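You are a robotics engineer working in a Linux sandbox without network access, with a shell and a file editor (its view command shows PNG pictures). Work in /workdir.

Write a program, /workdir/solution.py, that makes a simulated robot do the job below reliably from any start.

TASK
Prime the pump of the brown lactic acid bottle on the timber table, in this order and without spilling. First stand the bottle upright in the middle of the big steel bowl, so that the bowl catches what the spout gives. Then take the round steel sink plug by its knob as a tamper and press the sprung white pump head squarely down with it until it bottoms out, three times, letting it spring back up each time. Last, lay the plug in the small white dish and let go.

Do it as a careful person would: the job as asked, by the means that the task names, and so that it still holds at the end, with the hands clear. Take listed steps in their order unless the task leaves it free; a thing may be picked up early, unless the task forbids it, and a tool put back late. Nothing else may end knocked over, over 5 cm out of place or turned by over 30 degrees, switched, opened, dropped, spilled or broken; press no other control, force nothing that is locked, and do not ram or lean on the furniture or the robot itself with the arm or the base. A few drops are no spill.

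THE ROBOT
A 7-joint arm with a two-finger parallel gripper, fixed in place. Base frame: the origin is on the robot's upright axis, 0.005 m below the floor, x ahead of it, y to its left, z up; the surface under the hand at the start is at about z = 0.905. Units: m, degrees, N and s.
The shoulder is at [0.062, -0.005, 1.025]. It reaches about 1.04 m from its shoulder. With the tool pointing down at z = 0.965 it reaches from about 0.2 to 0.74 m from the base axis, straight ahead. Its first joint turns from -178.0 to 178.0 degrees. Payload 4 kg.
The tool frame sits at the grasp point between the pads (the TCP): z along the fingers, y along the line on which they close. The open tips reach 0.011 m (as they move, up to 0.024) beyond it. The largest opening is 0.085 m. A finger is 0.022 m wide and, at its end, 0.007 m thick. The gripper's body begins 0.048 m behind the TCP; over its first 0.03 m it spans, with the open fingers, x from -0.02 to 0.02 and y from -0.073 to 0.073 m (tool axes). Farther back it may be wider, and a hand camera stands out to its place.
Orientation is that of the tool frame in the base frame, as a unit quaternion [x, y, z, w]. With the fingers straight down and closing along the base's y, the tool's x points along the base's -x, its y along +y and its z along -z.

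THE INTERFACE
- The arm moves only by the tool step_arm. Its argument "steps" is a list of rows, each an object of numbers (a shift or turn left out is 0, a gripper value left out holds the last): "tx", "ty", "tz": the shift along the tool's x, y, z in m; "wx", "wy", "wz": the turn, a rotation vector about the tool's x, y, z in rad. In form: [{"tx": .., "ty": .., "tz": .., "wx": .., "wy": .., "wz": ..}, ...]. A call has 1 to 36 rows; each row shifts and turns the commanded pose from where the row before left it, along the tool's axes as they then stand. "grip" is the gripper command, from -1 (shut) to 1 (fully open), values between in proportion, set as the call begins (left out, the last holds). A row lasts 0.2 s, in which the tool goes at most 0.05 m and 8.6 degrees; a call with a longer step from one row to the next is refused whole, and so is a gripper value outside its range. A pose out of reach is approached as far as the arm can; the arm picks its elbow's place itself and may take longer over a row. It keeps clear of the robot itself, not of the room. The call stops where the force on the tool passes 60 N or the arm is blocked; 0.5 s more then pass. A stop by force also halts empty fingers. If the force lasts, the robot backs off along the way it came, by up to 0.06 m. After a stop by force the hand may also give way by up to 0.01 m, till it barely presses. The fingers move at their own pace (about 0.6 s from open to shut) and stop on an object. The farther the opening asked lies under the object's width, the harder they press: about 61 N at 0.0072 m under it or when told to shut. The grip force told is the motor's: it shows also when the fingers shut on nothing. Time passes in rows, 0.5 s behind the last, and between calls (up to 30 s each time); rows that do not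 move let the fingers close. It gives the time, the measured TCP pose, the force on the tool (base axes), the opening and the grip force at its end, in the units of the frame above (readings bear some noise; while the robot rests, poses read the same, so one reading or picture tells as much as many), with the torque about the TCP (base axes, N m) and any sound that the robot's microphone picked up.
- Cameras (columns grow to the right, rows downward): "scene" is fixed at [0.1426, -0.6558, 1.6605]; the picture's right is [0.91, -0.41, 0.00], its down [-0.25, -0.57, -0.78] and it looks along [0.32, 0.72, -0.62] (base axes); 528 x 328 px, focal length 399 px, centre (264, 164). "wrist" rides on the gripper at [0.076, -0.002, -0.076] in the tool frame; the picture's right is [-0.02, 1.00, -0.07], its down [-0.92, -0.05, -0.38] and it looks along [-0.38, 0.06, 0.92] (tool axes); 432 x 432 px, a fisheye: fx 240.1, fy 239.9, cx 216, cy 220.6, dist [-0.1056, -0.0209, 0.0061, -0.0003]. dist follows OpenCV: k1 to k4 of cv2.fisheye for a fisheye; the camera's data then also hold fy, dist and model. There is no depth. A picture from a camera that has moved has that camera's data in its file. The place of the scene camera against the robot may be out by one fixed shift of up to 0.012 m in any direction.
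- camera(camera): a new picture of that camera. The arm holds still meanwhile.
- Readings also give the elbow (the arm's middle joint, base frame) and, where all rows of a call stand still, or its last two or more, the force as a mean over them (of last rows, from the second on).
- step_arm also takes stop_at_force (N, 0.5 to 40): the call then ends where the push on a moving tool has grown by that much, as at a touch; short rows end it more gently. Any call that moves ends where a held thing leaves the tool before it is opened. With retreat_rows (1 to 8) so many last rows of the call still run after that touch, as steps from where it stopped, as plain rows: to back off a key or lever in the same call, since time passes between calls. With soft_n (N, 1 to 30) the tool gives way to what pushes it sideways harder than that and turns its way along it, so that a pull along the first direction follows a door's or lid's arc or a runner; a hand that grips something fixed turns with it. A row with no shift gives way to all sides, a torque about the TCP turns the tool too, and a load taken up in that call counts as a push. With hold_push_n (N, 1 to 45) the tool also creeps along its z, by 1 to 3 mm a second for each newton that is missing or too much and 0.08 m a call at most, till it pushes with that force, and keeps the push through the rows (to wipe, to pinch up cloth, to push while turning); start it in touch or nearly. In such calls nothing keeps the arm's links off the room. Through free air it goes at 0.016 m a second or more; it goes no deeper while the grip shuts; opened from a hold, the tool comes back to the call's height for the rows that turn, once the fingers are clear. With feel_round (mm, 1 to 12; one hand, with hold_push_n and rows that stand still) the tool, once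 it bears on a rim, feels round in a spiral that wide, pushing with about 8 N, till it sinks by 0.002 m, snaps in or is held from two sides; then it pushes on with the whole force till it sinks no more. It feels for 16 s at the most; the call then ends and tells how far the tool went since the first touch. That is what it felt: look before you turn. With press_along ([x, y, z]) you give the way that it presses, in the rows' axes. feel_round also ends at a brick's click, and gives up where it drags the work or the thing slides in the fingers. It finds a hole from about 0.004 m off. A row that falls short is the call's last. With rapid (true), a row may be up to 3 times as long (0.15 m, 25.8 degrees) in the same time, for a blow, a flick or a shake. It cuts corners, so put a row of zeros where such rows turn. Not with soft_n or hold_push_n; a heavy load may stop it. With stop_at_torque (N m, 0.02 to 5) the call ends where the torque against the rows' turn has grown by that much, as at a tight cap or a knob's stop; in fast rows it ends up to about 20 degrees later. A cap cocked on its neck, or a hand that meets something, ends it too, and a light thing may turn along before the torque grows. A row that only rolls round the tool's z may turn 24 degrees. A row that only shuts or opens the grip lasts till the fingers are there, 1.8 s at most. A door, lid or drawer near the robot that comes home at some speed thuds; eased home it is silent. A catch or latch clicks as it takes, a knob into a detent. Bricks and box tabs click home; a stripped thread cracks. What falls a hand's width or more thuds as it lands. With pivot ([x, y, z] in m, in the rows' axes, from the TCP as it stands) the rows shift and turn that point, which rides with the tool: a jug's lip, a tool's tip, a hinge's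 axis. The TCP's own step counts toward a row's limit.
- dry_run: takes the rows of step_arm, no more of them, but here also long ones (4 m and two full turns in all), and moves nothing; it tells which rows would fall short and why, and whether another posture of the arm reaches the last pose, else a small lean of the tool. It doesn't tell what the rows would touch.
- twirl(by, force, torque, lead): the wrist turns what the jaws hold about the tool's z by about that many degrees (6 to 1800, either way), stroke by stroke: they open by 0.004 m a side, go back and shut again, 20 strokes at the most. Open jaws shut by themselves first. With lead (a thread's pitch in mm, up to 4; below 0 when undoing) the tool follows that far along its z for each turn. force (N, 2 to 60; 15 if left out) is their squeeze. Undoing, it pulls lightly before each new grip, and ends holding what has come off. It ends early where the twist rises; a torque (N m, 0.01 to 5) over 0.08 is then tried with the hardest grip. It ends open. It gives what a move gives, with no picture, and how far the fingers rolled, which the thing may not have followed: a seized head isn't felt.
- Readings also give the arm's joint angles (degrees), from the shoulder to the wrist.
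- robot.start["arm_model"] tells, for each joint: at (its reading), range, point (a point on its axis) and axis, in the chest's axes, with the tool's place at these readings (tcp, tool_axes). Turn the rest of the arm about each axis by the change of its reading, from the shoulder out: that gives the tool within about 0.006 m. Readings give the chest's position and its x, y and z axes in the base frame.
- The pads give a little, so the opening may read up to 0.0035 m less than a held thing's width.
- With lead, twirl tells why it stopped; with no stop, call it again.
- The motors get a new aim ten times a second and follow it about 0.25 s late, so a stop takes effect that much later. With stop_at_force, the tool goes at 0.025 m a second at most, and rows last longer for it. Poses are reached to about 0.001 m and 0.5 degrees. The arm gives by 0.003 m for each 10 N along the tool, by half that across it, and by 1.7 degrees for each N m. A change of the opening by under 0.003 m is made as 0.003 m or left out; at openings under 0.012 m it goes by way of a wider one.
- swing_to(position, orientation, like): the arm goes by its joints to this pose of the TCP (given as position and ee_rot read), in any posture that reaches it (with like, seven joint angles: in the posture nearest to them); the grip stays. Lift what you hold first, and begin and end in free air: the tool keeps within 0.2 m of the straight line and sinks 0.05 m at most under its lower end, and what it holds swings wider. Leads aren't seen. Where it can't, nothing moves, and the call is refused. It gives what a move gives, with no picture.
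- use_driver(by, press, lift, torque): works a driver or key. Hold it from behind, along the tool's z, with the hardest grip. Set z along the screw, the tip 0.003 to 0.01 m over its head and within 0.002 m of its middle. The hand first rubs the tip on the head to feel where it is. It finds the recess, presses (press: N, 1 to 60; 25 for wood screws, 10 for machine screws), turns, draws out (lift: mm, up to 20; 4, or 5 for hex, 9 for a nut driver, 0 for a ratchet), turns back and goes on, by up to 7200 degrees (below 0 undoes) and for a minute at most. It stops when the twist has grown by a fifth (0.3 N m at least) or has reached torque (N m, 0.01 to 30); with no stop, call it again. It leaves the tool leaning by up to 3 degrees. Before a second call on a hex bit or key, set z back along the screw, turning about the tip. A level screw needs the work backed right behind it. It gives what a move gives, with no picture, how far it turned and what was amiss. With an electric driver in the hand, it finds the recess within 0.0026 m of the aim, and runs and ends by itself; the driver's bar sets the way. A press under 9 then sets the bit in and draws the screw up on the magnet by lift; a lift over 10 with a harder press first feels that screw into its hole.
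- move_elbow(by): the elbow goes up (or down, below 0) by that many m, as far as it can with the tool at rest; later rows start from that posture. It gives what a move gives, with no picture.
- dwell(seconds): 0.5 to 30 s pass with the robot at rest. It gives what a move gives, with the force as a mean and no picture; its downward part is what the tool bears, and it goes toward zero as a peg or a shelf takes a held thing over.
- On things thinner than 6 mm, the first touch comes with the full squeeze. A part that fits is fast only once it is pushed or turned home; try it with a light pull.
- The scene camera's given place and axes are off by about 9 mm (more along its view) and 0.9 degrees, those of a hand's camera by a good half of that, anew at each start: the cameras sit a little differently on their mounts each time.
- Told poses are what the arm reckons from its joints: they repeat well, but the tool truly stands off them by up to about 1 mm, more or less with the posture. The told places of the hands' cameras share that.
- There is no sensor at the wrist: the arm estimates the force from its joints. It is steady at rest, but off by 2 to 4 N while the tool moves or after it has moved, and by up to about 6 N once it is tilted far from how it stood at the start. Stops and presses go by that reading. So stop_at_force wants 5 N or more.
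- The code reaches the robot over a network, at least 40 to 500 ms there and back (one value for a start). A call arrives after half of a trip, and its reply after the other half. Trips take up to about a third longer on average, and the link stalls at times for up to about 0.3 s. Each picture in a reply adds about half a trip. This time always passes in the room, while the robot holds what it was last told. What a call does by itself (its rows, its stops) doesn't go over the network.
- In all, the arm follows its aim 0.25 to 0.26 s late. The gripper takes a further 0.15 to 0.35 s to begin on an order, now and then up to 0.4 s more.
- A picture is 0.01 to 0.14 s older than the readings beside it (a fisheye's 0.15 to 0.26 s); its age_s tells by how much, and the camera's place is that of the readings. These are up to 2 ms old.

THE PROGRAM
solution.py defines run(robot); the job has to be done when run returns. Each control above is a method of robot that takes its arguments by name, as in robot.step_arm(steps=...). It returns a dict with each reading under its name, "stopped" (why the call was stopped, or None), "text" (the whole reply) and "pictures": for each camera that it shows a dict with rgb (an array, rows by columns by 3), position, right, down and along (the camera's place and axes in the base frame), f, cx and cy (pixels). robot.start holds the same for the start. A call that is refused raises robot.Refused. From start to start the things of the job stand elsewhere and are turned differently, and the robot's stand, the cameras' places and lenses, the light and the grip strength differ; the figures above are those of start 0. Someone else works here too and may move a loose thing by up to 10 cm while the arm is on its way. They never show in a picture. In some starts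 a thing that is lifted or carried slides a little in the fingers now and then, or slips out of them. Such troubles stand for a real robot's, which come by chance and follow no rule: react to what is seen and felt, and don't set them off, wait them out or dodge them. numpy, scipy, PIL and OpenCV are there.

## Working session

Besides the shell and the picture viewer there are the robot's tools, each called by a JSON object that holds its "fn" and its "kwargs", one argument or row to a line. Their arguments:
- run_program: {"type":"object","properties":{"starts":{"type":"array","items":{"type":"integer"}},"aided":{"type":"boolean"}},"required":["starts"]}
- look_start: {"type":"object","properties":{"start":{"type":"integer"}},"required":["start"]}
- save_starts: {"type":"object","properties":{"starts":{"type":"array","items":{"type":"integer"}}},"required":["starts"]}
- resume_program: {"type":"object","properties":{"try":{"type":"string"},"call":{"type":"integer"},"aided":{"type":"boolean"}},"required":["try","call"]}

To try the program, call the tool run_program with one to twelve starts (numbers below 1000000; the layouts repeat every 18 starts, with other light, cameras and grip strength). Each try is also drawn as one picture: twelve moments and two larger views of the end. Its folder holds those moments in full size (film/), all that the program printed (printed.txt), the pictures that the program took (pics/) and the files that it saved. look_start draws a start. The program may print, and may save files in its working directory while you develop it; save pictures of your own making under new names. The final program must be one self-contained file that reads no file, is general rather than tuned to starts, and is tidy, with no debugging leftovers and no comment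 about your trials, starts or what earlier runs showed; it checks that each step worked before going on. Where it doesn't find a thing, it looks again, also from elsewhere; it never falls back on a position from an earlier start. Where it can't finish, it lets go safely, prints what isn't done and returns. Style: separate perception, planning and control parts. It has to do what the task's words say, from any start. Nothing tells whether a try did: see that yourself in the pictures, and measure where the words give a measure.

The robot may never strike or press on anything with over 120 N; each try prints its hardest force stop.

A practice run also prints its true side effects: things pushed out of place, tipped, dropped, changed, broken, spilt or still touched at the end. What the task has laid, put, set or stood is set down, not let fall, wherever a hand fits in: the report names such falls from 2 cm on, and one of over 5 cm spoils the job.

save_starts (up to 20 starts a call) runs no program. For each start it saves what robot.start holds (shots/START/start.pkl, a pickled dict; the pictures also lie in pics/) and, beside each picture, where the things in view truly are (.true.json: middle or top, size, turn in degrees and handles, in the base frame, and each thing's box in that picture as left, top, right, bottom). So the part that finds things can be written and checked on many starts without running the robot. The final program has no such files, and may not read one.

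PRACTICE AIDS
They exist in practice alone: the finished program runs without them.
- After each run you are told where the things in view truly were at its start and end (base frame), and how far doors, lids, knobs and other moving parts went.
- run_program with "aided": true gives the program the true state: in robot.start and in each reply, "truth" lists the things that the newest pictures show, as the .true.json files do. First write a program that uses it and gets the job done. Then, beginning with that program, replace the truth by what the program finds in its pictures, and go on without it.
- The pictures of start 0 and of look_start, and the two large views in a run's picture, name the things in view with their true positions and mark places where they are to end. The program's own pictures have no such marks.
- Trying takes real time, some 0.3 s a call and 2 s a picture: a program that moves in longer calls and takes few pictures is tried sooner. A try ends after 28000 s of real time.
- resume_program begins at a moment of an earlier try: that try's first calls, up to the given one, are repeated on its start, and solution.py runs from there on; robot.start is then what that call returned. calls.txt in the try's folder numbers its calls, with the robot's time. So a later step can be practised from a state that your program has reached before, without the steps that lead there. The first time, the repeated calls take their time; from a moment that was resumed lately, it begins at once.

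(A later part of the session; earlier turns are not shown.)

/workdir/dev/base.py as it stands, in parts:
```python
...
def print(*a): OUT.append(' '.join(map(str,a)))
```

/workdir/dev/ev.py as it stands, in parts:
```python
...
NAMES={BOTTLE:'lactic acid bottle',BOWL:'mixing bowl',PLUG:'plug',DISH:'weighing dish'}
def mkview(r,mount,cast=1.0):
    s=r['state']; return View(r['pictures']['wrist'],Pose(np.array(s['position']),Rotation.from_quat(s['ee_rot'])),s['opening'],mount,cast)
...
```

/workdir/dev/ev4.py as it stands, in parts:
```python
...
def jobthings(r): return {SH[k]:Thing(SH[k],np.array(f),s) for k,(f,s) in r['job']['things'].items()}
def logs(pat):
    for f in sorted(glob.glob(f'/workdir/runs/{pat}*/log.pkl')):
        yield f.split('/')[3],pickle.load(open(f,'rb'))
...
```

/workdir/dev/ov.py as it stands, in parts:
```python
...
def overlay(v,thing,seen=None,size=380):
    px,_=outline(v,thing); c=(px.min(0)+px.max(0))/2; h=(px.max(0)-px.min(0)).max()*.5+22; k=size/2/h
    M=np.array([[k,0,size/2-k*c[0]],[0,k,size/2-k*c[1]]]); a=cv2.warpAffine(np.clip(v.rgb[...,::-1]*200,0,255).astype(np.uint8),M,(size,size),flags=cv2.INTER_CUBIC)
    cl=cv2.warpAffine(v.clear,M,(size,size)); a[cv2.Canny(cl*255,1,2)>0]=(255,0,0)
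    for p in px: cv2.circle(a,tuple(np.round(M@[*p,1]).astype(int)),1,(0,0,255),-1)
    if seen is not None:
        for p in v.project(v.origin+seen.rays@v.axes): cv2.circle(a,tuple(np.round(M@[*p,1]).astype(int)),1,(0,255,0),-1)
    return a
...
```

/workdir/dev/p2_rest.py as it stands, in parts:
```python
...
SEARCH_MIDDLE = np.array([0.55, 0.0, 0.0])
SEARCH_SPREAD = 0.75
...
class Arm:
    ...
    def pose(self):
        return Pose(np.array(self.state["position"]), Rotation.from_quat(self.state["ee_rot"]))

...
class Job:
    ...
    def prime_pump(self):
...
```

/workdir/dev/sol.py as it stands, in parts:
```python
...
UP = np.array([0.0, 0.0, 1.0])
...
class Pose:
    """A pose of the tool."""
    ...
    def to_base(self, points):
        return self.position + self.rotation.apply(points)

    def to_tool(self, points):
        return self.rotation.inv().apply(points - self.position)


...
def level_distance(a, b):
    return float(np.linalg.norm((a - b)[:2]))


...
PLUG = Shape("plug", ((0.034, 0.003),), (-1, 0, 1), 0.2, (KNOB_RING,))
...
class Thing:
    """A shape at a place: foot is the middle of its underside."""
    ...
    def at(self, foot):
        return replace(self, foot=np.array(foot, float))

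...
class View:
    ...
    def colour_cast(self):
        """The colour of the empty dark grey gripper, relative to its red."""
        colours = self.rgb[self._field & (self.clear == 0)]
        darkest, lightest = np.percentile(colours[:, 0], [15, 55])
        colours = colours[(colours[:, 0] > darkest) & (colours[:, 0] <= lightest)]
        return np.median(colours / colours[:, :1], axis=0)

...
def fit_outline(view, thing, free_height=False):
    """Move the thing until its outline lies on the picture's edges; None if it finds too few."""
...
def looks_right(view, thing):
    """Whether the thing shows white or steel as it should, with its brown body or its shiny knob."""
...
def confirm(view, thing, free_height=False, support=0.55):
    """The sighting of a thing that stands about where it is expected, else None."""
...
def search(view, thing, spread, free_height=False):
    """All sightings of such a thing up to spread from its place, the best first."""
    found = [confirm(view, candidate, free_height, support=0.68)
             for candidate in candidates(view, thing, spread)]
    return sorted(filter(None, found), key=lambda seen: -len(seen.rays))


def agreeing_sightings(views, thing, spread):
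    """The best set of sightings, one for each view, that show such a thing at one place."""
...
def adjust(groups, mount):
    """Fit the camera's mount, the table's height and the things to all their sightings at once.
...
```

View /workdir/dev/z.png

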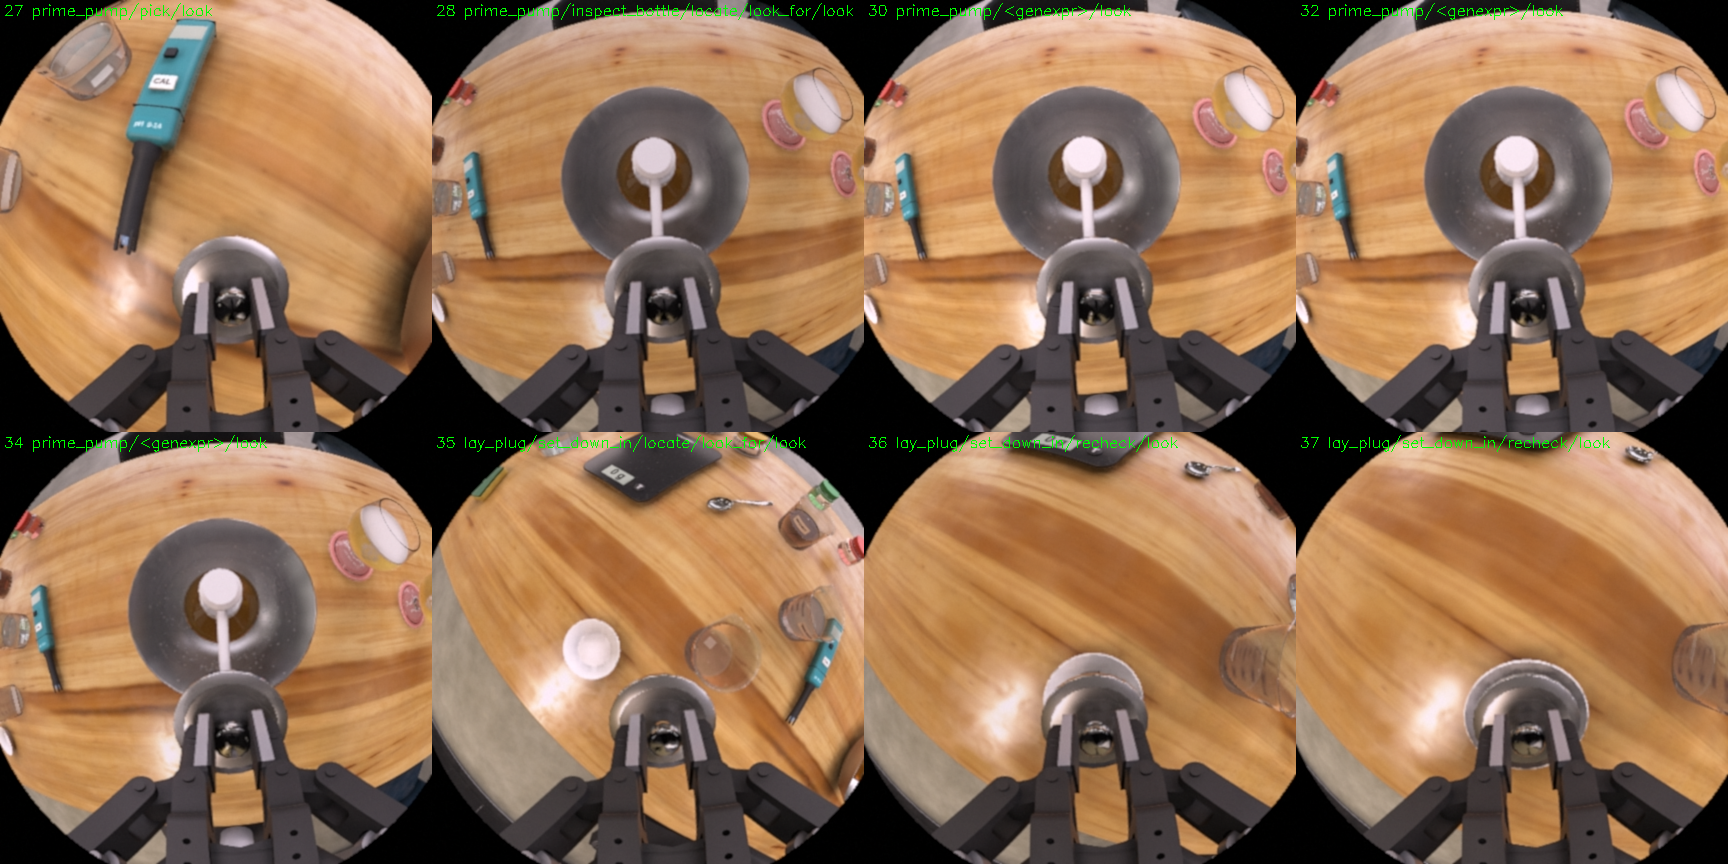

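```bash
cd /workdir/dev; grep -n 'blocked' ../runs/010_start55/calls.txt | head -3 | cut -c1-300; sed -n 118,124p ../runs/010_start55/calls.txt | cut -c1-200; cat > ev7.py <<'E'
from ev4 import *
from ov import overlay
O=[]
L=pickle.load(open('/workdir/runs/010_start62/log.pkl','rb')); cast=mkview(L[0],np.zeros(6)).colour_cast()
for i in (27,28,32,34,35):
    r=L[i]; v=mkview(r,r['job']['mount'],cast); t=jobthings(r)[PLUG].at(v.pose.to_base(L[27]['job']['load'][1]))
    S=[fit_outline(v,t.at(t.foot-s*UP),True) for s in (0,.006,.012)]
    print(i,*[s and f"{s.support:.2f} {(s.thing.foot-t.foot)*1e3}" for s in S]); s=max(filter(None,S),key=lambda s:s.support); O.append(overlay(v,s.thing,s,300))
L=pickle.load(open('/workdir/runs/010_start60/log.pkl','rb')); cast=mkview(L[0],np.zeros(6)).colour_cast()
m=np.zeros(6); V=[mkview(r,m,cast) for r in L[1:5]]; print([r['tag'][14:20] for r in L[:22]])
G=[agreeing_sightings(V,Thing(s,SEARCH_MIDDLE+.9*UP),SEARCH_SPREAD) for s in NAMES]
m,tab,th,mis=adjust(G,m); print([np.array(x) for x in mis],tab,[t.foot for t in th])
for r in L[5:11]:
    v=mkview(r,m,cast)
    for g,t in zip(G,th):
        if level_distance(v.origin,t.foot)<v.origin[2]-tab:
            s=confirm(v,t,True); g+=[s] if s else search(v,t,.015,True)[:1]
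    m,tab,th,mis=adjust(G,m); print(*[np.array(x) for x in mis],round(tab,4))
    s=fit_outline(v,th[0],True); print('   ',s and (s.support,looks_right(v,s.thing)))
    if r is not L[5]: O.append(overlay(v,th[0],s,300))
cv2.imwrite('z.png',np.vstack([np.hstack(O[r:r+5]) for r in range(0,10,5)]))
E
python3 ev7.py
```

```text
118 227.7 s step_arm
119 229.3 s step_arm
120 230.8 s step_arm
121 232.4 s step_arm
122 234.0 s step_arm
123 235.5 s step_arm
124 237.1 s step_arm
27 1.00 [0.2  0.15 1.64] 1.00 [0.17 0.16 1.55] 1.00 [0.17 0.17 1.59]
28 0.43 [-0.07 -0.    0.6 ] 0.43 [-0.03 -0.01  0.66] 0.43 [-0.06 -0.02  0.6 ]
32 0.45 [-0.56  0.03  0.83] 0.45 [-0.56  0.03  0.84] 0.45 [-0.51  0.06  1.01]
34 0.43 [-1.56  0.27 -3.8 ] 0.43 [-1.52  0.31 -3.71] 0.43 [-1.56  0.25 -3.79]
35 0.78 [ -3.83  -3.53 -17.96] 0.78 [ -3.81  -3.54 -17.9 ] 0.78 [ -3.87  -3.52 -17.98]
['survey', 'survey', 'survey', 'survey', 'survey', 'look', 'look', 'look', 'look', 'look', 'look', 'survey', 'survey', 'survey', 'survey', 'survey', 'look', 'look', 'look', 'look', 'look', 'look']
[array([0.36, 0.37, 0.22]), array([0.29, 0.41, 0.28, 0.36]), array([0.28, 0.2 , 0.32, 0.29]), array([0.18, 0.17, 0.18, 0.36])] 0.8742188017515905 [array([ 0.48, -0.17,  0.87]), array([0.38, 0.08, 0.87]), array([0.55, 0.21, 0.87]), array([0.43, 0.43, 0.87])]
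[0.36 0.43 0.22 0.44] [0.29 0.42 0.3  0.35 0.32] [0.27 0.18 0.32 0.3  0.33] [0.18 0.17 0.18 0.34 0.21] 0.8741
    (np.float64(0.8955223880597015), np.True_)
[0.36 0.46 0.22 0.43 0.26] [0.27 0.44 0.32 0.36 0.32 0.46] [0.27 0.18 0.33 0.29 0.33 0.4 ] [0.17 0.17 0.18 0.34 0.21] 0.8738
    (np.float64(0.9333333333333333), np.True_)
[0.38 0.46 0.28 0.46 0.23 2.3 ] [0.34 0.41 0.35 0.41 0.42 0.54 0.45] [0.29 0.18 0.36 0.32 0.41 0.4 ] [0.2  0.17 0.21 0.34 0.35] 0.8884
    (np.float64(0.9157894736842105), np.True_)
[0.39 0.49 0.3  0.43 0.19 2.51 0.33] [0.26 0.45 0.32 0.44 0.34 0.53 0.41 0.38] [0.29 0.17 0.33 0.3  0.33 0.41] [0.19 0.17 0.18 0.35 0.25] 0.8928
    (np.float64(0.9361702127659575), np.True_)
[0.38 0.51 0.31 0.43 0.2  2.75 0.4  0.23] [0.26 0.45 0.33 0.41 0.33 0.52 0.37 0.36] [0.3  0.17 0.34 0.3  0.33 0.42] [0.19 0.17 0.17 0.35 0.25] 0.8929
    (np.float64(0.9361702127659575), np.True_)
[0.38 0.52 0.35 0.43 0.21 2.78 0.45 0.22 0.3 ] [0.26 0.47 0.34 0.43 0.33 0.53 0.38 0.36] [0.3  0.17 0.35 0.3  0.33 0.41] [0.19 0.17 0.18 0.36 0.26] 0.8923
    (np.float64(1.0), np.True_)
```

View /workdir/dev/z.png

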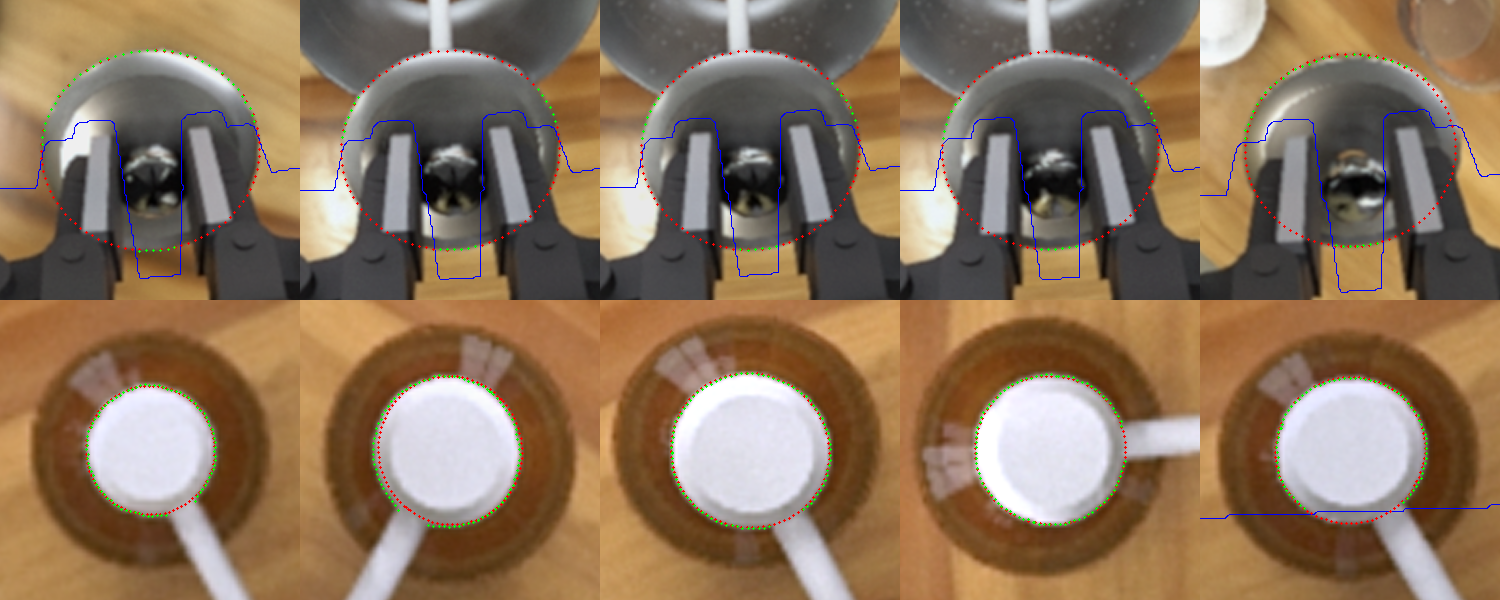

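```bash
cd /workdir/dev; cat > ev7.py <<'E'
from ev4 import *
for name,L in logs(sys.argv[1]):
    P=[]
    for r in L:
        s=r['state']; p=Pose(np.array(s['position']),Rotation.from_quat(s['ee_rot'])); c=r['pictures']['wrist']
        P.append([*p.to_tool(np.array(c['position']))*1e3,*np.degrees(p.rotation.inv().apply(c['along']))])
    P=np.array(P)-np.median(P,0); d=np.linalg.norm(P[:,:3],axis=1); a=np.linalg.norm(P[:,3:],axis=1)
    x=[(int(i),round(float(d[i]),1),round(float(a[i]),2)) for i in np.where((d>.5)|(a>.25))[0]]
    if x: print(name,x)
print({k:v for k,v in L[3].items() if k not in('pictures','state','job')})
E
python3 ev7.py '0[01][089]'; grep 'measure_scene t' ../runs/010_start60/out.txt | cut -c1-200 | head -4
cat > slides.py <<'E'
import re,sys,glob,itertools
for f in sorted(glob.glob(f'/workdir/runs/{sys.argv[1]}*/out.txt')):
    T=open(f).read().split('\n'); op=[];bot=[];cur=[];dish='';bowl='';tab=None;g=0;Fb=[];gz=0
    for l in T:
        if l.startswith('PIC'):
            m=re.search(r'bowl\[[^,]*,[^,]*, ([\d.]+)',l); tab=float(m.group(1)) if m else tab; continue
        m=re.match(r'\S+ (\S+) t\S+ \[[^,]*,[^,]*, ([\d.]+)\].* F\[[^,]*,[^,]*, ([-\d.]+)\] o([\d.]+) g([\d.]+)',l)
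        if not m: continue
        tag=m.group(1); z,F,o,gg=map(float,m.groups()[1:])
        if gg>10 and o<.025 and not tag.startswith('stand'): op.append(round(o*1e3,1)); g=gg
        if re.fullmatch(r'prime_pump(/stroke)?',tag): cur.append((z,F))
        elif cur:
            zb=min(cur)[0]; bot.append(round((zb-tab)*1e3-181,1)); Fb.append((round(min(F for z,F in cur if z<zb+.0004)),round(max(F for z,F in cur)))); cur=[]
        if tag=='lay_plug/set_down_in': dish=round((z-tab)*1e3-54,1)
        if tag=='stand_bottle/set_down_in': bowl=round((z-tab)*1e3-132.5,1)
    print(f.split('/')[3][9:],'g',round(g),'bowl',bowl,[k for k,_ in itertools.groupby(op)],bot[:5],'dish',dish,Fb[:1],'BLOCKED' if any('blocked' in l for l in T) else '','THUD' if any('thud' in l for l in T) else '')
E
python3 slides.py '0[01][089]'
```

```text
008_start36 [(3, 0.5, 0.11), (4, 0.6, 0.13), (16, 1.0, 0.12), (19, 0.5, 0.06)]
009_start38 [(22, 0.6, 0.02), (27, 0.6, 0.1)]
009_start39 [(8, 0.2, 0.38), (18, 0.5, 0.06), (30, 0.5, 0.12)]
009_start40 [(5, 0.5, 0.07)]
009_start42 [(42, 0.6, 0.09), (51, 0.5, 0.1), (53, 0.5, 0.13), (57, 0.5, 0.1)]
009_start43 [(1, 0.5, 0.08), (6, 0.6, 0.05)]
009_start44 [(19, 0.5, 0.07)]
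009_start45 [(1, 1.0, 0.06), (18, 0.6, 0.11), (28, 0.5, 0.09), (34, 0.7, 0.1), (37, 0.5, 0.13)]
009_start46 [(22, 0.5, 0.03)]
009_start47 [(1, 0.5, 0.06), (2, 0.7, 0.13), (12, 0.7, 0.4), (20, 0.7, 0.11), (27, 0.5, 0.05), (30, 0.6, 0.08)]
009_start48 [(10, 0.5, 0.07)]
009_start49 [(29, 0.5, 0.04), (35, 0.5, 0.05), (38, 0.6, 0.03), (59, 0.5, 0.03)]
009_start50 [(0, 0.6, 0.03), (6, 0.5, 0.12), (13, 0.6, 0.07), (30, 0.6, 0.11), (39, 0.6, 0.08)]
010_start51 [(10, 0.5, 0.06), (17, 0.5, 0.09), (21, 0.7, 0.1), (32, 0.6, 0.09), (35, 0.6, 0.02)]
010_start53 [(5, 0.5, 0.07), (9, 0.5, 0.08), (14, 0.6, 0.01), (18, 0.5, 0.09), (31, 0.6, 0.06), (32, 0.6, 0.06), (35, 0.7, 0.12), (36, 0.5, 0.06), (39, 0.5, 0.08)]
010_start54 [(2, 0.6, 0.1), (20, 0.7, 0.06)]
010_start55 [(15, 0.6, 0.04), (16, 1.1, 0.09), (17, 0.5, 0.12), (18, 0.6, 0.1), (19, 0.7, 0.12), (24, 0.5, 0.12), (26, 0.5, 0.15), (32, 1.1, 0.08), (42, 0.6, 0.09)]
010_start56 [(11, 0.8, 0.08), (18, 0.5, 0.09), (21, 0.5, 0.08)]
010_start57 [(13, 0.5, 0.08), (17, 0.6, 0.03), (22, 0.5, 0.11)]
010_start58 [(14, 0.9, 0.03), (29, 0.5, 0.12)]
010_start60 [(6, 0.5, 0.03)]
010_start61 [(16, 0.6, 0.07), (39, 0.6, 0.02)]
010_start62 [(22, 0.6, 0.03), (27, 0.7, 0.06)]
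{'stopped': None, 'text': 'taken', 'taken': '', 'tag': 'measure_scene/survey/look'}
step_ measure_scene t23.6 [0.3392, 0.065, 1.1544] q[0.977, 0.125, 0.172, -0.02] F[0.02, -0.71, -0.14] o0.0853 g0.1 J[27, -19, 9, 105, 4, 74, -4]  
step_ measure_scene t26.9 [0.4395, -0.1546, 1.1786] q[0.967, -0.181, 0.174, 0.031] F[3.11, 0.74, 0.48] o0.0853 g0.1 J[11, -3, 32, 88, 1, 74, 0]  
step_ measure_scene t30.6 [0.4319, -0.17, 1.1219] q[0.933, 0.266, 0.124, -0.208] F[1.76, 0.02, 0.44] o0.0853 g0.1 J[-18, 22, 39, 76, -35, 105, 85]  
step_ measure_scene t34.4 [0.4133, -0.1433, 1.1192] q[0.982, -0.187, -0.001, -0.001] F[1.27, 1.07, 0.77] o0.0853 g0.0 J[14, 11, 45, 84, -8, 89, 10]  
36 g 86 bowl 0.2 [20.8] [0.2, -0.0, -0.2] dish 0.7 [(13, 18)]  
37 g 74 bowl 1.0 [20.0] [-0.4, -0.5, -0.5] dish 0.2 [(33, 35)]  
41 g 26 bowl -1.3 [20.8, 20.4, 20.0] [-2.1, -2.1, -1.8] dish 0.7 [(31, 39)]  
38 g 94 bowl 0.2 [20.9, 20.4] [0.2, 0.1, 0.1] dish 0.8 [(21, 27)]  
39 g 22 bowl 0.2 [20.3, 19.9, 19.5, 19.9, 19.5, 19.9, 19.5, 19.9] [-0.7, -0.6, -0.7] dish 4.3 [(30, 36)]  
40 g 94 bowl -0.7 [20.8, 20.4] [-0.6, -0.5, -0.7] dish -0.4 [(19, 25)]  
42 g 34 bowl 0.7 [20.8, 19.9] [0.5, 0.6, 0.5] dish 0.9 [(14, 21)]  
43 g 67 bowl -0.2 [20.8, 20.4] [-0.2, -0.0, -0.3] dish 0.5 [(19, 26)]  
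44 g 63 bowl 0.2 [20.8, 20.4, 19.9, 19.5, 19.9, 19.5, 19.9] [-1.6, -1.4, -1.5] dish 4.3 [(36, 41)]  
45 g 86 bowl -0.0 [20.5, 20.0] [1.5, 3.3, 3.0] dish 11.6 [(33, 38)]  
46 g 71 bowl 0.3 [20.8] [-1.0, -0.9, -0.9] dish -0.7 [(25, 34)]  
47 g 52 bowl 0.2 [20.8, 20.4, 20.0] [-0.1, 0.9, 1.1] dish 0.9 [(10, 14)]  
48 g 34 bowl 0.4 [20.3, 20.0] [0.2, 0.2, 0.2] dish 0.0 [(35, 39)]  
49 g 84 bowl -0.2 [20.7, 20.3, 19.9] [-0.2, -0.2, 6.0] dish 5.3 [(33, 41)]  
50 g 28 bowl 0.3 [20.9, 20.4, 0.0, 20.4, 20.0] [-0.1, -0.2, -0.1] dish 0.5 [(31, 37)]  THUD
51 g 53 bowl -0.3 [20.9, 20.3, 20.0] [-1.4, -1.4, -1.6] dish -0.4 [(41, 44)]  
52 g 98 bowl 0.4 [20.3, 19.9] [-0.5, -0.4, -0.4] dish 0.4 [(31, 39)]  
53 g 36 bowl 1.3 [20.7] [0.2, -0.0, -0.0] dish -0.6 [(16, 27)]  
54 g 51 bowl -0.2 [20.1] [-0.3, -0.4, -0.5] dish -1.5 [(18, 25)]  
55 g 64 bowl 1.0 [20.7] [-0.6, -0.9, -1.1, -1.2, -1.3] dish  [(34, 41)] BLOCKED 
56 g 42 bowl 0.6 [20.3] [-0.2, -0.4, -0.4] dish -0.4 [(25, 32)]  
57 g 21 bowl 1.1 [20.0, 19.5, 20.0] [-0.4, -0.5, -0.4] dish 11.5 [(17, 29)]  
58 g 76 bowl -0.2 [20.5, 20.0] [0.1, 0.1, -0.1] dish 1.0 [(9, 18)]  
59 g 47 bowl -0.3 [20.7, 20.4, 20.1, 19.5] [-0.6, -0.7, -0.5] dish 2.9 [(26, 37)]  
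60 g 72 bowl 0.1 [20.5] [0.1, -0.1, 0.0] dish 0.5 [(29, 32)]  
61 g 24 bowl 0.8 [20.9] [-0.0, 0.3, 0.1] dish 0.7 [(15, 23)]  
62 g 92 bowl 1.0 [20.7, 20.3, 19.9] [-0.4, -0.4, 3.1] dish 14.0 [(11, 18)]  
```

```bash
cd /workdir && wc -l dev/p1_perception.py dev/p2_rest.py dev/p3_debug.py && cat dev/build.sh && cat dev/p1_perception.py
```

```text
  432 dev/p1_perception.py
  630 dev/p2_rest.py
   30 dev/p3_debug.py
 1092 total
cd /workdir/dev; cat p1_perception.py p2_rest.py > sol.py
if [ "$1" = final ]; then cp sol.py ../solution.py; else cat sol.py p3_debug.py > ../solution.py; fi
python3 -c "import sol"; awk 'length>100{print FILENAME": "FNR}' sol.py
"""Prime the pump of the lactic acid bottle over the steel bowl, with the sink plug as a tamper.

Perception fits the round outlines of the things in pictures of the hand camera, planning turns
their places into poses of the hand, control moves the arm, and the job runs and checks the steps.
Lengths are in m, angles in degrees and forces in N; places are in the base frame.
"""
import itertools
from dataclasses import dataclass, replace

import cv2
import numpy as np
from scipy import ndimage
from scipy.optimize import least_squares
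from scipy.spatial.transform import Rotation

UP = np.array([0.0, 0.0, 1.0])


class Trouble(Exception):
    """A step of the job cannot be finished."""


@dataclass(frozen=True)
class Pose:
    """A pose of the tool."""
    position: np.ndarray
    rotation: Rotation

    def shifted(self, by):
        return Pose(self.position + by, self.rotation)

    def at_height(self, z):
        return self.shifted((z - self.position[2]) * UP)

    def to_base(self, points):
        return self.position + self.rotation.apply(points)

    def to_tool(self, points):
        return self.rotation.inv().apply(points - self.position)


def level_directions(count):
    angles = np.linspace(0, 2 * np.pi, count, endpoint=False)
    return np.stack([np.cos(angles), np.sin(angles), np.zeros(count)], axis=1)


def level_distance(a, b):
    return float(np.linalg.norm((a - b)[:2]))


# ------------------------------------------------------------------------------------------------
# Perception
# ------------------------------------------------------------------------------------------------

@dataclass(frozen=True)
class Shape:
    """An upright round thing at its nominal size."""
    name: str
    rings: tuple        # (radius, height over the foot) of the circles that make up its outline
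    tint: tuple         # weights of red, green and blue under which it outshines its background
    band: float         # the tint is compared this part of the radius inside and outside
    bulk: tuple = ()    # further circles that hide what lies behind it


PUMP_TOP = 0.156
PUMP_TRAVEL = 0.013
SPOUT_HEIGHT = 0.149
HEAD_RINGS = ((0.0155, 0.153), (0.013, PUMP_TOP), (0.0155, 0.142))
COLLAR_RINGS = ((0.018, 0.123), (0.018, 0.105), (0.0175, 0.101))
SHOULDER_RING = (0.033, 0.087)
BODY_RINGS = ((0.0395, 0.075), (0.0395, 0.04), (0.0395, 0.004))
KNOB_RING = (0.011, 0.025)

BOTTLE = Shape("bottle", HEAD_RINGS + COLLAR_RINGS, (-0.4, 0, 1), 0.4, BODY_RINGS)
BOTTLE_PRESSED = replace(BOTTLE, rings=tuple((radius, height - PUMP_TRAVEL)
                                             for radius, height in HEAD_RINGS) + COLLAR_RINGS)
BOTTLE_BODY = Shape("bottle's body", BODY_RINGS, (1.5, 0, -2.5), 0.2)
BOWL = Shape("bowl", ((0.1, 0.0905),), (-1, 0, 1), 0.08)
PLUG = Shape("plug", ((0.034, 0.003),), (-1, 0, 1), 0.2, (KNOB_RING,))
DISH = Shape("dish", ((0.0402, 0.022),), (-0.6, 0, 1), 0.15)

MOUNT_SPREAD = np.array([0.004] * 3 + [np.radians(0.5)] * 3)
SIZE_SPREAD = 0.03


@dataclass(frozen=True)
class Thing:
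    """A shape at a place: foot is the middle of its underside."""
    shape: Shape
    foot: np.ndarray
    scale: float = 1.0

    @property
    def rings(self):
        return self.scale * np.array(self.shape.rings)

    def at(self, foot):
        return replace(self, foot=np.array(foot, float))

    def point(self, height):
        return self.foot + self.scale * height * UP

    def circle(self, radius, height, count=36):
        return self.point(height) + self.scale * radius * level_directions(count)


def hand_boxes(opening):
    """Corners of boxes round the gripper's body, links and pads, in the tool frame."""
    half = opening / 2
    tip = 0.025 - 0.013 * (opening / 0.085) ** 2
    spans = [((-0.04, 0.024), (-0.045, 0.045), (-0.075, -0.046))]
    for side in (-1, 1):
        spans.append(((-0.012, 0.012), (side * half, side * (half + 0.009)), (tip - 0.04, tip)))
        spans.append(((-0.012, 0.012), (side * half, side * (half + 0.016)),
                      (tip - 0.04, tip - 0.008)))
        spans.append(((-0.02, 0.02), (side * (half - 0.004), side * (half + 0.03)),
                      (-0.075, tip - 0.036)))
        spans.append(((-0.02, 0.02), (side * min(half, 0.01), side * 0.073), (-0.075, tip - 0.055)))
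    return [np.array(list(itertools.product(*[np.linspace(*span, 3) for span in box])))
            for box in spans]


class View:
    """A picture of the fisheye hand camera.

    Mount corrects the camera's told place and axes, and cast is the colour that it gives to grey.
    """

    def __init__(self, picture, pose, opening, mount, cast=1.0):
        rgb = np.minimum(picture["rgb"] / cast, 255 / np.max(cast)).astype(np.float32)
        self.rgb = rgb / max(np.percentile(rgb[..., 0], 80), 1.0)
        self.pose = pose
        self.focal = np.array([picture["f"], picture["fy"]])
        self.centre = np.array([picture["cx"], picture["cy"]]) - 0.5
        self._angles = np.linspace(0, 1.3, 400)
        self._radii = self._angles * np.polyval([*picture["dist"][::-1], 1], self._angles ** 2)
        self._told_origin = np.array(picture["position"])
        self._told_axes = np.array([picture[axis] for axis in ("right", "down", "along")])
        self.remount(mount)

        rows, columns = np.indices(rgb.shape[:2])
        off_axis = np.linalg.norm((np.dstack([columns, rows]) - self.centre) / self.focal, axis=2)
        self._field = off_axis < np.interp(1.1, self._angles, self._radii)
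        self.clear = self._field.astype(np.uint8)
        for box in hand_boxes(opening):
            self._mask(pose.to_base(box))

    def remount(self, mount):
        self.origin = self._told_origin + mount[:3] @ self._told_axes
        self.axes = Rotation.from_rotvec(mount[3:]).as_matrix() @ self._told_axes

    def project(self, points):
        local = (points - self.origin) @ self.axes.T
        across = np.maximum(np.hypot(local[..., 0], local[..., 1]), 1e-12)
        radius = np.interp(np.arctan2(across, local[..., 2]), self._angles, self._radii)
        return self.centre + self.focal * local[..., :2] * (radius / across)[..., None]

    def rays(self, pixels):
        """Unit rays through the pixels, in the camera's own axes."""
        flat = (pixels - self.centre) / self.focal
        radius = np.maximum(np.linalg.norm(flat, axis=1), 1e-12)
        angle = np.interp(radius, self._radii, self._angles)
        return np.column_stack([flat * (np.sin(angle) / radius)[:, None], np.cos(angle)])

    def hide(self, thing):
        """Leave out the part of the picture that the thing covers."""
        rings = thing.shape.rings + thing.shape.bulk
        self._mask(np.vstack([thing.circle(*ring) for ring in rings]))

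    def _mask(self, points):
        hull = cv2.convexHull(np.round(self.project(points)).astype(np.int32))
        cv2.fillConvexPoly(self.clear, hull, 0)
        cv2.polylines(self.clear, [hull], True, 0, 4)

    def colour_cast(self):
        """The colour of the empty dark grey gripper, relative to its red."""
        colours = self.rgb[self._field & (self.clear == 0)]
        darkest, lightest = np.percentile(colours[:, 0], [15, 55])
        colours = colours[(colours[:, 0] > darkest) & (colours[:, 0] <= lightest)]
        return np.median(colours / colours[:, :1], axis=0)

    def tinted(self, shape):
        return self.rgb @ np.array(shape.tint, np.float32)

    def sees(self, pixels):
        return sample(self.clear, pixels, order=0) > 0

    def colours(self, points):
        """The colours of those of the points that are in sight."""
        pixels = self.project(points)
        columns, rows = np.round(pixels[self.sees(pixels)]).astype(int).T
        return self.rgb[rows, columns]


def sample(image, pixels, order=1):
    return ndimage.map_coordinates(image, [pixels[..., 1], pixels[..., 0]], order=order)


@dataclass(frozen=True)
class Sighting:
    """A thing as fitted to one view."""
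    thing: Thing
    view: View
    rays: np.ndarray    # through the edge points that lie on its outline
    support: float      # the part of the outline in sight that has such an edge


def outline_gaps(view, rays, thing):
    """By how many pixels each of the camera's rays passes outside the thing's outline."""
    rays = rays @ view.axes
    radii, heights = thing.rings.T
    reach = (thing.foot[2] + heights - view.origin[2]) / np.minimum(rays[:, 2:], -1e-3)
    hits = view.origin[:2] + reach[..., None] * rays[:, None, :2]
    gaps = (np.linalg.norm(hits - thing.foot[:2], axis=2) - radii) / reach
    return view.focal[0] * gaps.min(axis=1)


def outline(view, thing, count=90):
    """The pixels of the thing's outline, with their outward normals."""
    points = np.vstack([thing.circle(*ring, count) for ring in thing.shape.rings])
    onward = np.tile(np.cross(UP, level_directions(count)), (len(thing.rings), 1))
    pixels = view.project(points)
    tangents = view.project(points + 1e-4 * onward) - pixels
    normals = tangents[:, ::-1] * [-1, 1]
    normals /= np.maximum(np.linalg.norm(normals, axis=1, keepdims=True), 1e-12)
    outermost = outline_gaps(view, view.rays(pixels), thing) > -0.05
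    return pixels[outermost], normals[outermost]


def trace_edges(view, thing, window):
    """Rays through the sharpest fall of the tint within so many pixels across the outline.

    Also gives the number of outline points in sight, which is 0 if too few are.
    """
    pixels, normals = outline(view, thing)
    pitch = 0.25
    offsets = np.arange(-window - 2, window + 2 + pitch, pitch)
    lines = pixels[:, None] + offsets[:, None] * normals[:, None]
    in_sight = view.sees(lines[:, np.abs(offsets) <= 2]).all(axis=1)
    if in_sight.sum() < max(0.2 * len(pixels), 12):
        return np.zeros((0, 3)), 0
    pixels, normals, lines = pixels[in_sight], normals[in_sight], lines[in_sight]
    profiles = sample(view.tinted(thing.shape), lines)
    fall = -ndimage.gaussian_filter1d(profiles, 0.8 / pitch, order=1, mode="nearest") / pitch
    is_peak = (fall >= np.roll(fall, 1, axis=1)) & (fall >= np.roll(fall, -1, axis=1))
    fall *= is_peak & (np.abs(offsets) <= window) & view.sees(lines)
    edges = pixels + offsets[fall.argmax(axis=1), None] * normals
    return view.rays(edges[fall.max(axis=1) > 0.035]), len(pixels)


def fit_outline(view, thing, free_height=False):
    """Move the thing until its outline lies on the picture's edges; None if it finds too few."""
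    radius, height = thing.shape.rings[0]
    distance = np.linalg.norm(thing.point(height) - view.origin)
    first_window = np.clip(0.3 * radius * view.focal[0] / distance, 4, 10)
    axes = np.eye(3)[:3 if free_height else 2] * distance / view.focal[0]
    for window, softness in ((first_window, 2.0), (4, 1.0), (2.5, 0.5)):
        rays, in_sight = trace_edges(view, thing, window)
        if len(rays) < 12:
            return None
        fit = least_squares(lambda x: outline_gaps(view, rays, thing.at(thing.foot + x @ axes)),
                            np.zeros(len(axes)), loss="cauchy", f_scale=softness, max_nfev=30)
        thing = thing.at(thing.foot + fit.x @ axes)
    on_outline = np.abs(fit.fun) < 1.2
    return Sighting(thing, view, rays[on_outline], on_outline.sum() / in_sight)


def colours_within(view, thing, ring, parts):
    """The colours in sight on circles that are so many parts as wide as a ring of the thing."""
    radius, height = ring
    return view.colours(np.vstack([thing.circle(part * radius, height) for part in parts])).T


def looks_right(view, thing):
    """Whether the thing shows white or steel as it should, with its brown body or its shiny knob."""
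    parts = (0.7, 0.8, 0.9) if thing.shape is BOWL else (0.15, 0.3, 0.45, 0.6, 0.75)
    red, green, blue = colours_within(view, thing, thing.shape.rings[0], parts)
    if len(red) < 10:
        return True
    if np.mean((np.abs(blue - red) < 0.3 * red) & (np.abs(green - red) < 0.2 * red)) < 0.6:
        return False
    darkest, brightest = np.percentile(green, [5, 90])
    white = darkest > 0.6 and darkest > 0.67 * brightest
    if thing.shape is BOTTLE:
        red, green, blue = colours_within(view, thing, SHOULDER_RING, (1,))
        brown = (blue < 0.58 * red) & (green < 0.55 * brightest)
        return white and brown.sum() > 0.35 * len(brown)
    if thing.shape is PLUG:
        _, green, _ = colours_within(view, thing, KNOB_RING, (0.2, 0.4, 0.6, 0.8, 1))
        return not white and (len(green) < 60 or green.std() > 0.13 * green.mean())
    return white == (thing.shape is DISH)


def confirm(view, thing, free_height=False, support=0.55):
    """The sighting of a thing that stands about where it is expected, else None."""
    seen = fit_outline(view, thing, free_height)
    if seen is None or seen.support < support or not looks_right(view, seen.thing):
        return None
    distance = np.linalg.norm(thing.point(thing.shape.rings[0][1]) - view.origin)
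    return seen if abs(seen.thing.foot[2] - thing.foot[2]) < 0.012 + 0.08 * distance else None


def candidates(view, thing, spread, most=6):
    """Places up to spread from the thing's where a disc of its size and tint shows, best first."""
    radius, height = thing.rings[0]
    cell = min(radius / 6, 0.004)
    count = int((spread + 1.5 * radius) / cell)
    shifts = np.zeros((2 * count + 1, 2 * count + 1, 3))
    shifts[..., :2] = cell * (np.moveaxis(np.indices(shifts.shape[:2]), 0, 2) - count)
    pixels = view.project(thing.foot + height * UP + shifts)
    tint = sample(cv2.GaussianBlur(view.tinted(thing.shape), (0, 0), 0.8), pixels)
    tint[~view.sees(pixels)] = np.nan

    directions = level_directions(32)[:, :2]
    votes, voters = np.zeros(tint.shape), np.zeros(tint.shape)
    for direction in directions:
        inner, outer = (np.roll(tint, np.round(-direction * part * radius / cell).astype(int), (0, 1))
                        for part in (1 - thing.shape.band, 1 + thing.shape.band))
        votes += np.nan_to_num(np.tanh((inner - outer) / 0.25))
        voters += ~np.isnan(inner - outer)
    score = votes / np.maximum(voters, 0.4 * len(directions))
    score[np.abs(shifts).max(axis=2) > spread] = 0
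    peaks = (score > 0.35) & (score == ndimage.maximum_filter(score, int(radius / cell)))
    return [thing.at(thing.foot + shift) for shift in shifts[peaks][np.argsort(-score[peaks])[:most]]]


def search(view, thing, spread, free_height=False):
    """All sightings of such a thing up to spread from its place, the best first."""
    found = [confirm(view, candidate, free_height, support=0.68)
             for candidate in candidates(view, thing, spread)]
    return sorted(filter(None, found), key=lambda seen: -len(seen.rays))


def agreeing_sightings(views, thing, spread):
    """The best set of sightings, one for each view, that show such a thing at one place."""
    def on_level(seen):
        middle = seen.thing.point(thing.shape.rings[0][1]) - seen.view.origin
        return seen.thing.foot + middle * (thing.foot[2] - seen.thing.foot[2]) / middle[2]

    found = [search(view, thing, spread, free_height=True) for view in views]
    best = []
    for anchor in itertools.chain(*found):
        near = [[seen for seen in row if level_distance(on_level(seen), on_level(anchor)) < 0.025]
                for row in found]
        group = [row[0] for row in near if row]
        if sum(seen.support for seen in group) > sum(seen.support for seen in best):
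            best = group
    return [replace(seen, thing=thing.at(on_level(seen))) for seen in best]


def adjust(groups, mount):
    """Fit the camera's mount, the table's height and the things to all their sightings at once.

    Each group holds the sightings of one thing at one place on the table. Gives the mount, the
    table's height, a thing for each group and each sighting's misfit in pixels.
    """
    firsts = [group[0].thing for group in groups]
    table = np.mean([thing.foot[2] for thing in firsts])
    start = np.concatenate([mount, [table], *[[*thing.foot, thing.scale, 0] for thing in firsts]])
    units = np.concatenate([MOUNT_SPREAD, [0.001], np.tile([0.001] * 3 + [0.01, 0.3], len(groups))])
    views = {seen.view for group in groups for seen in group}

    def things_of(values):
        return [Thing(first.shape, row[:3], row[3])
                for first, row in zip(firsts, values[7:].reshape(-1, 5))]

    def gaps_of(values):
        for view in views:
            view.remount(values[:6])
        return [[outline_gaps(seen.view, seen.rays, thing) - blur for seen in group]
                for group, thing, blur in zip(groups, things_of(values), values[11::5])]

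    def residuals(x):
        values = start + x * units
        _, _, feet, scales, blurs = values[7:].reshape(-1, 5).T
        gaps = np.concatenate(list(itertools.chain(*gaps_of(values))))
        return np.concatenate([0.5 * gaps / (1 + gaps ** 2) ** 0.25, values[:6] / MOUNT_SPREAD,
                               (feet - values[6]) / 0.001, (scales - 1) / SIZE_SPREAD, blurs / 0.3])

    values = start + units * least_squares(residuals, np.zeros(len(start)), max_nfev=60).x
    misfits = [[float(np.sqrt(np.mean(gaps ** 2))) for gaps in row] for row in gaps_of(values)]
    return values[:6], values[6], things_of(values), misfits


def spout_direction(view, bottle):
    """The level direction in which the spout points, or None if it does not show."""
    directions = level_directions(120)
    lines = bottle.point(SPOUT_HEIGHT) + np.linspace(0.025, 0.07, 12)[:, None] * directions[:, None]
    aside = 0.008 * np.cross(UP, directions)[:, None]
    tint = view.tinted(BOTTLE)
    on, left, right = (sample(tint, view.project(lines + side * aside)) for side in (0, 1, -1))
    ridge = np.median(on - np.maximum(left, right), axis=1)
    return directions[ridge.argmax()] if ridge.max() > 0.08 else None


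def sight_held(view, thing, slides):
    """A held thing as the view shows it, given how far it may have slid down; None if unclear."""
    fits = [fit_outline(view, thing.at(thing.foot - slide * UP), free_height=True)
            for slide in slides]
    fits = [seen for seen in fits if seen and seen.support > 0.65
            and level_distance(seen.thing.foot, thing.foot) < 0.008
            and -0.008 < thing.foot[2] - seen.thing.foot[2] < max(slides) + 0.008]
    return max(fits, key=lambda seen: seen.support).thing if fits else None


def head_is_up(view, bottle):
    """Whether the pump's outline fits better with its head up than with its head down."""
    up, down = (fit_outline(view, replace(bottle, shape=shape))
                for shape in (BOTTLE, BOTTLE_PRESSED))
    return up is not None and (down is None or up.support > down.support)


def leans(view, bottle):
    """Whether the pump shows clearly off the middle of the bottle's body."""
    body = fit_outline(view, replace(bottle, shape=BOTTLE_BODY))
    return bool(body and body.support > 0.55
                and level_distance(body.thing.foot, bottle.foot) > 0.005)


def plug_shows_in(view, dish):
    """Whether the dish's rim is unbroken and steel covers its white middle."""
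    rim = fit_outline(view, dish)
    return bool(rim and rim.support > 0.55 and looks_right(
        view, Thing(PLUG, rim.thing.point(DISH.rings[0][1]))))


def clutter(view, points):
    """For each row of points, how much the picture there is crossed by edges, from 0 to 1."""
    edges = ndimage.gaussian_gradient_magnitude(view.tinted(PLUG), 1.2) > 0.025
    pixels = view.project(points)
    return (sample(ndimage.maximum_filter(edges, 7).astype(np.float32), pixels)
            * view.sees(pixels)).mean(axis=-1)
```

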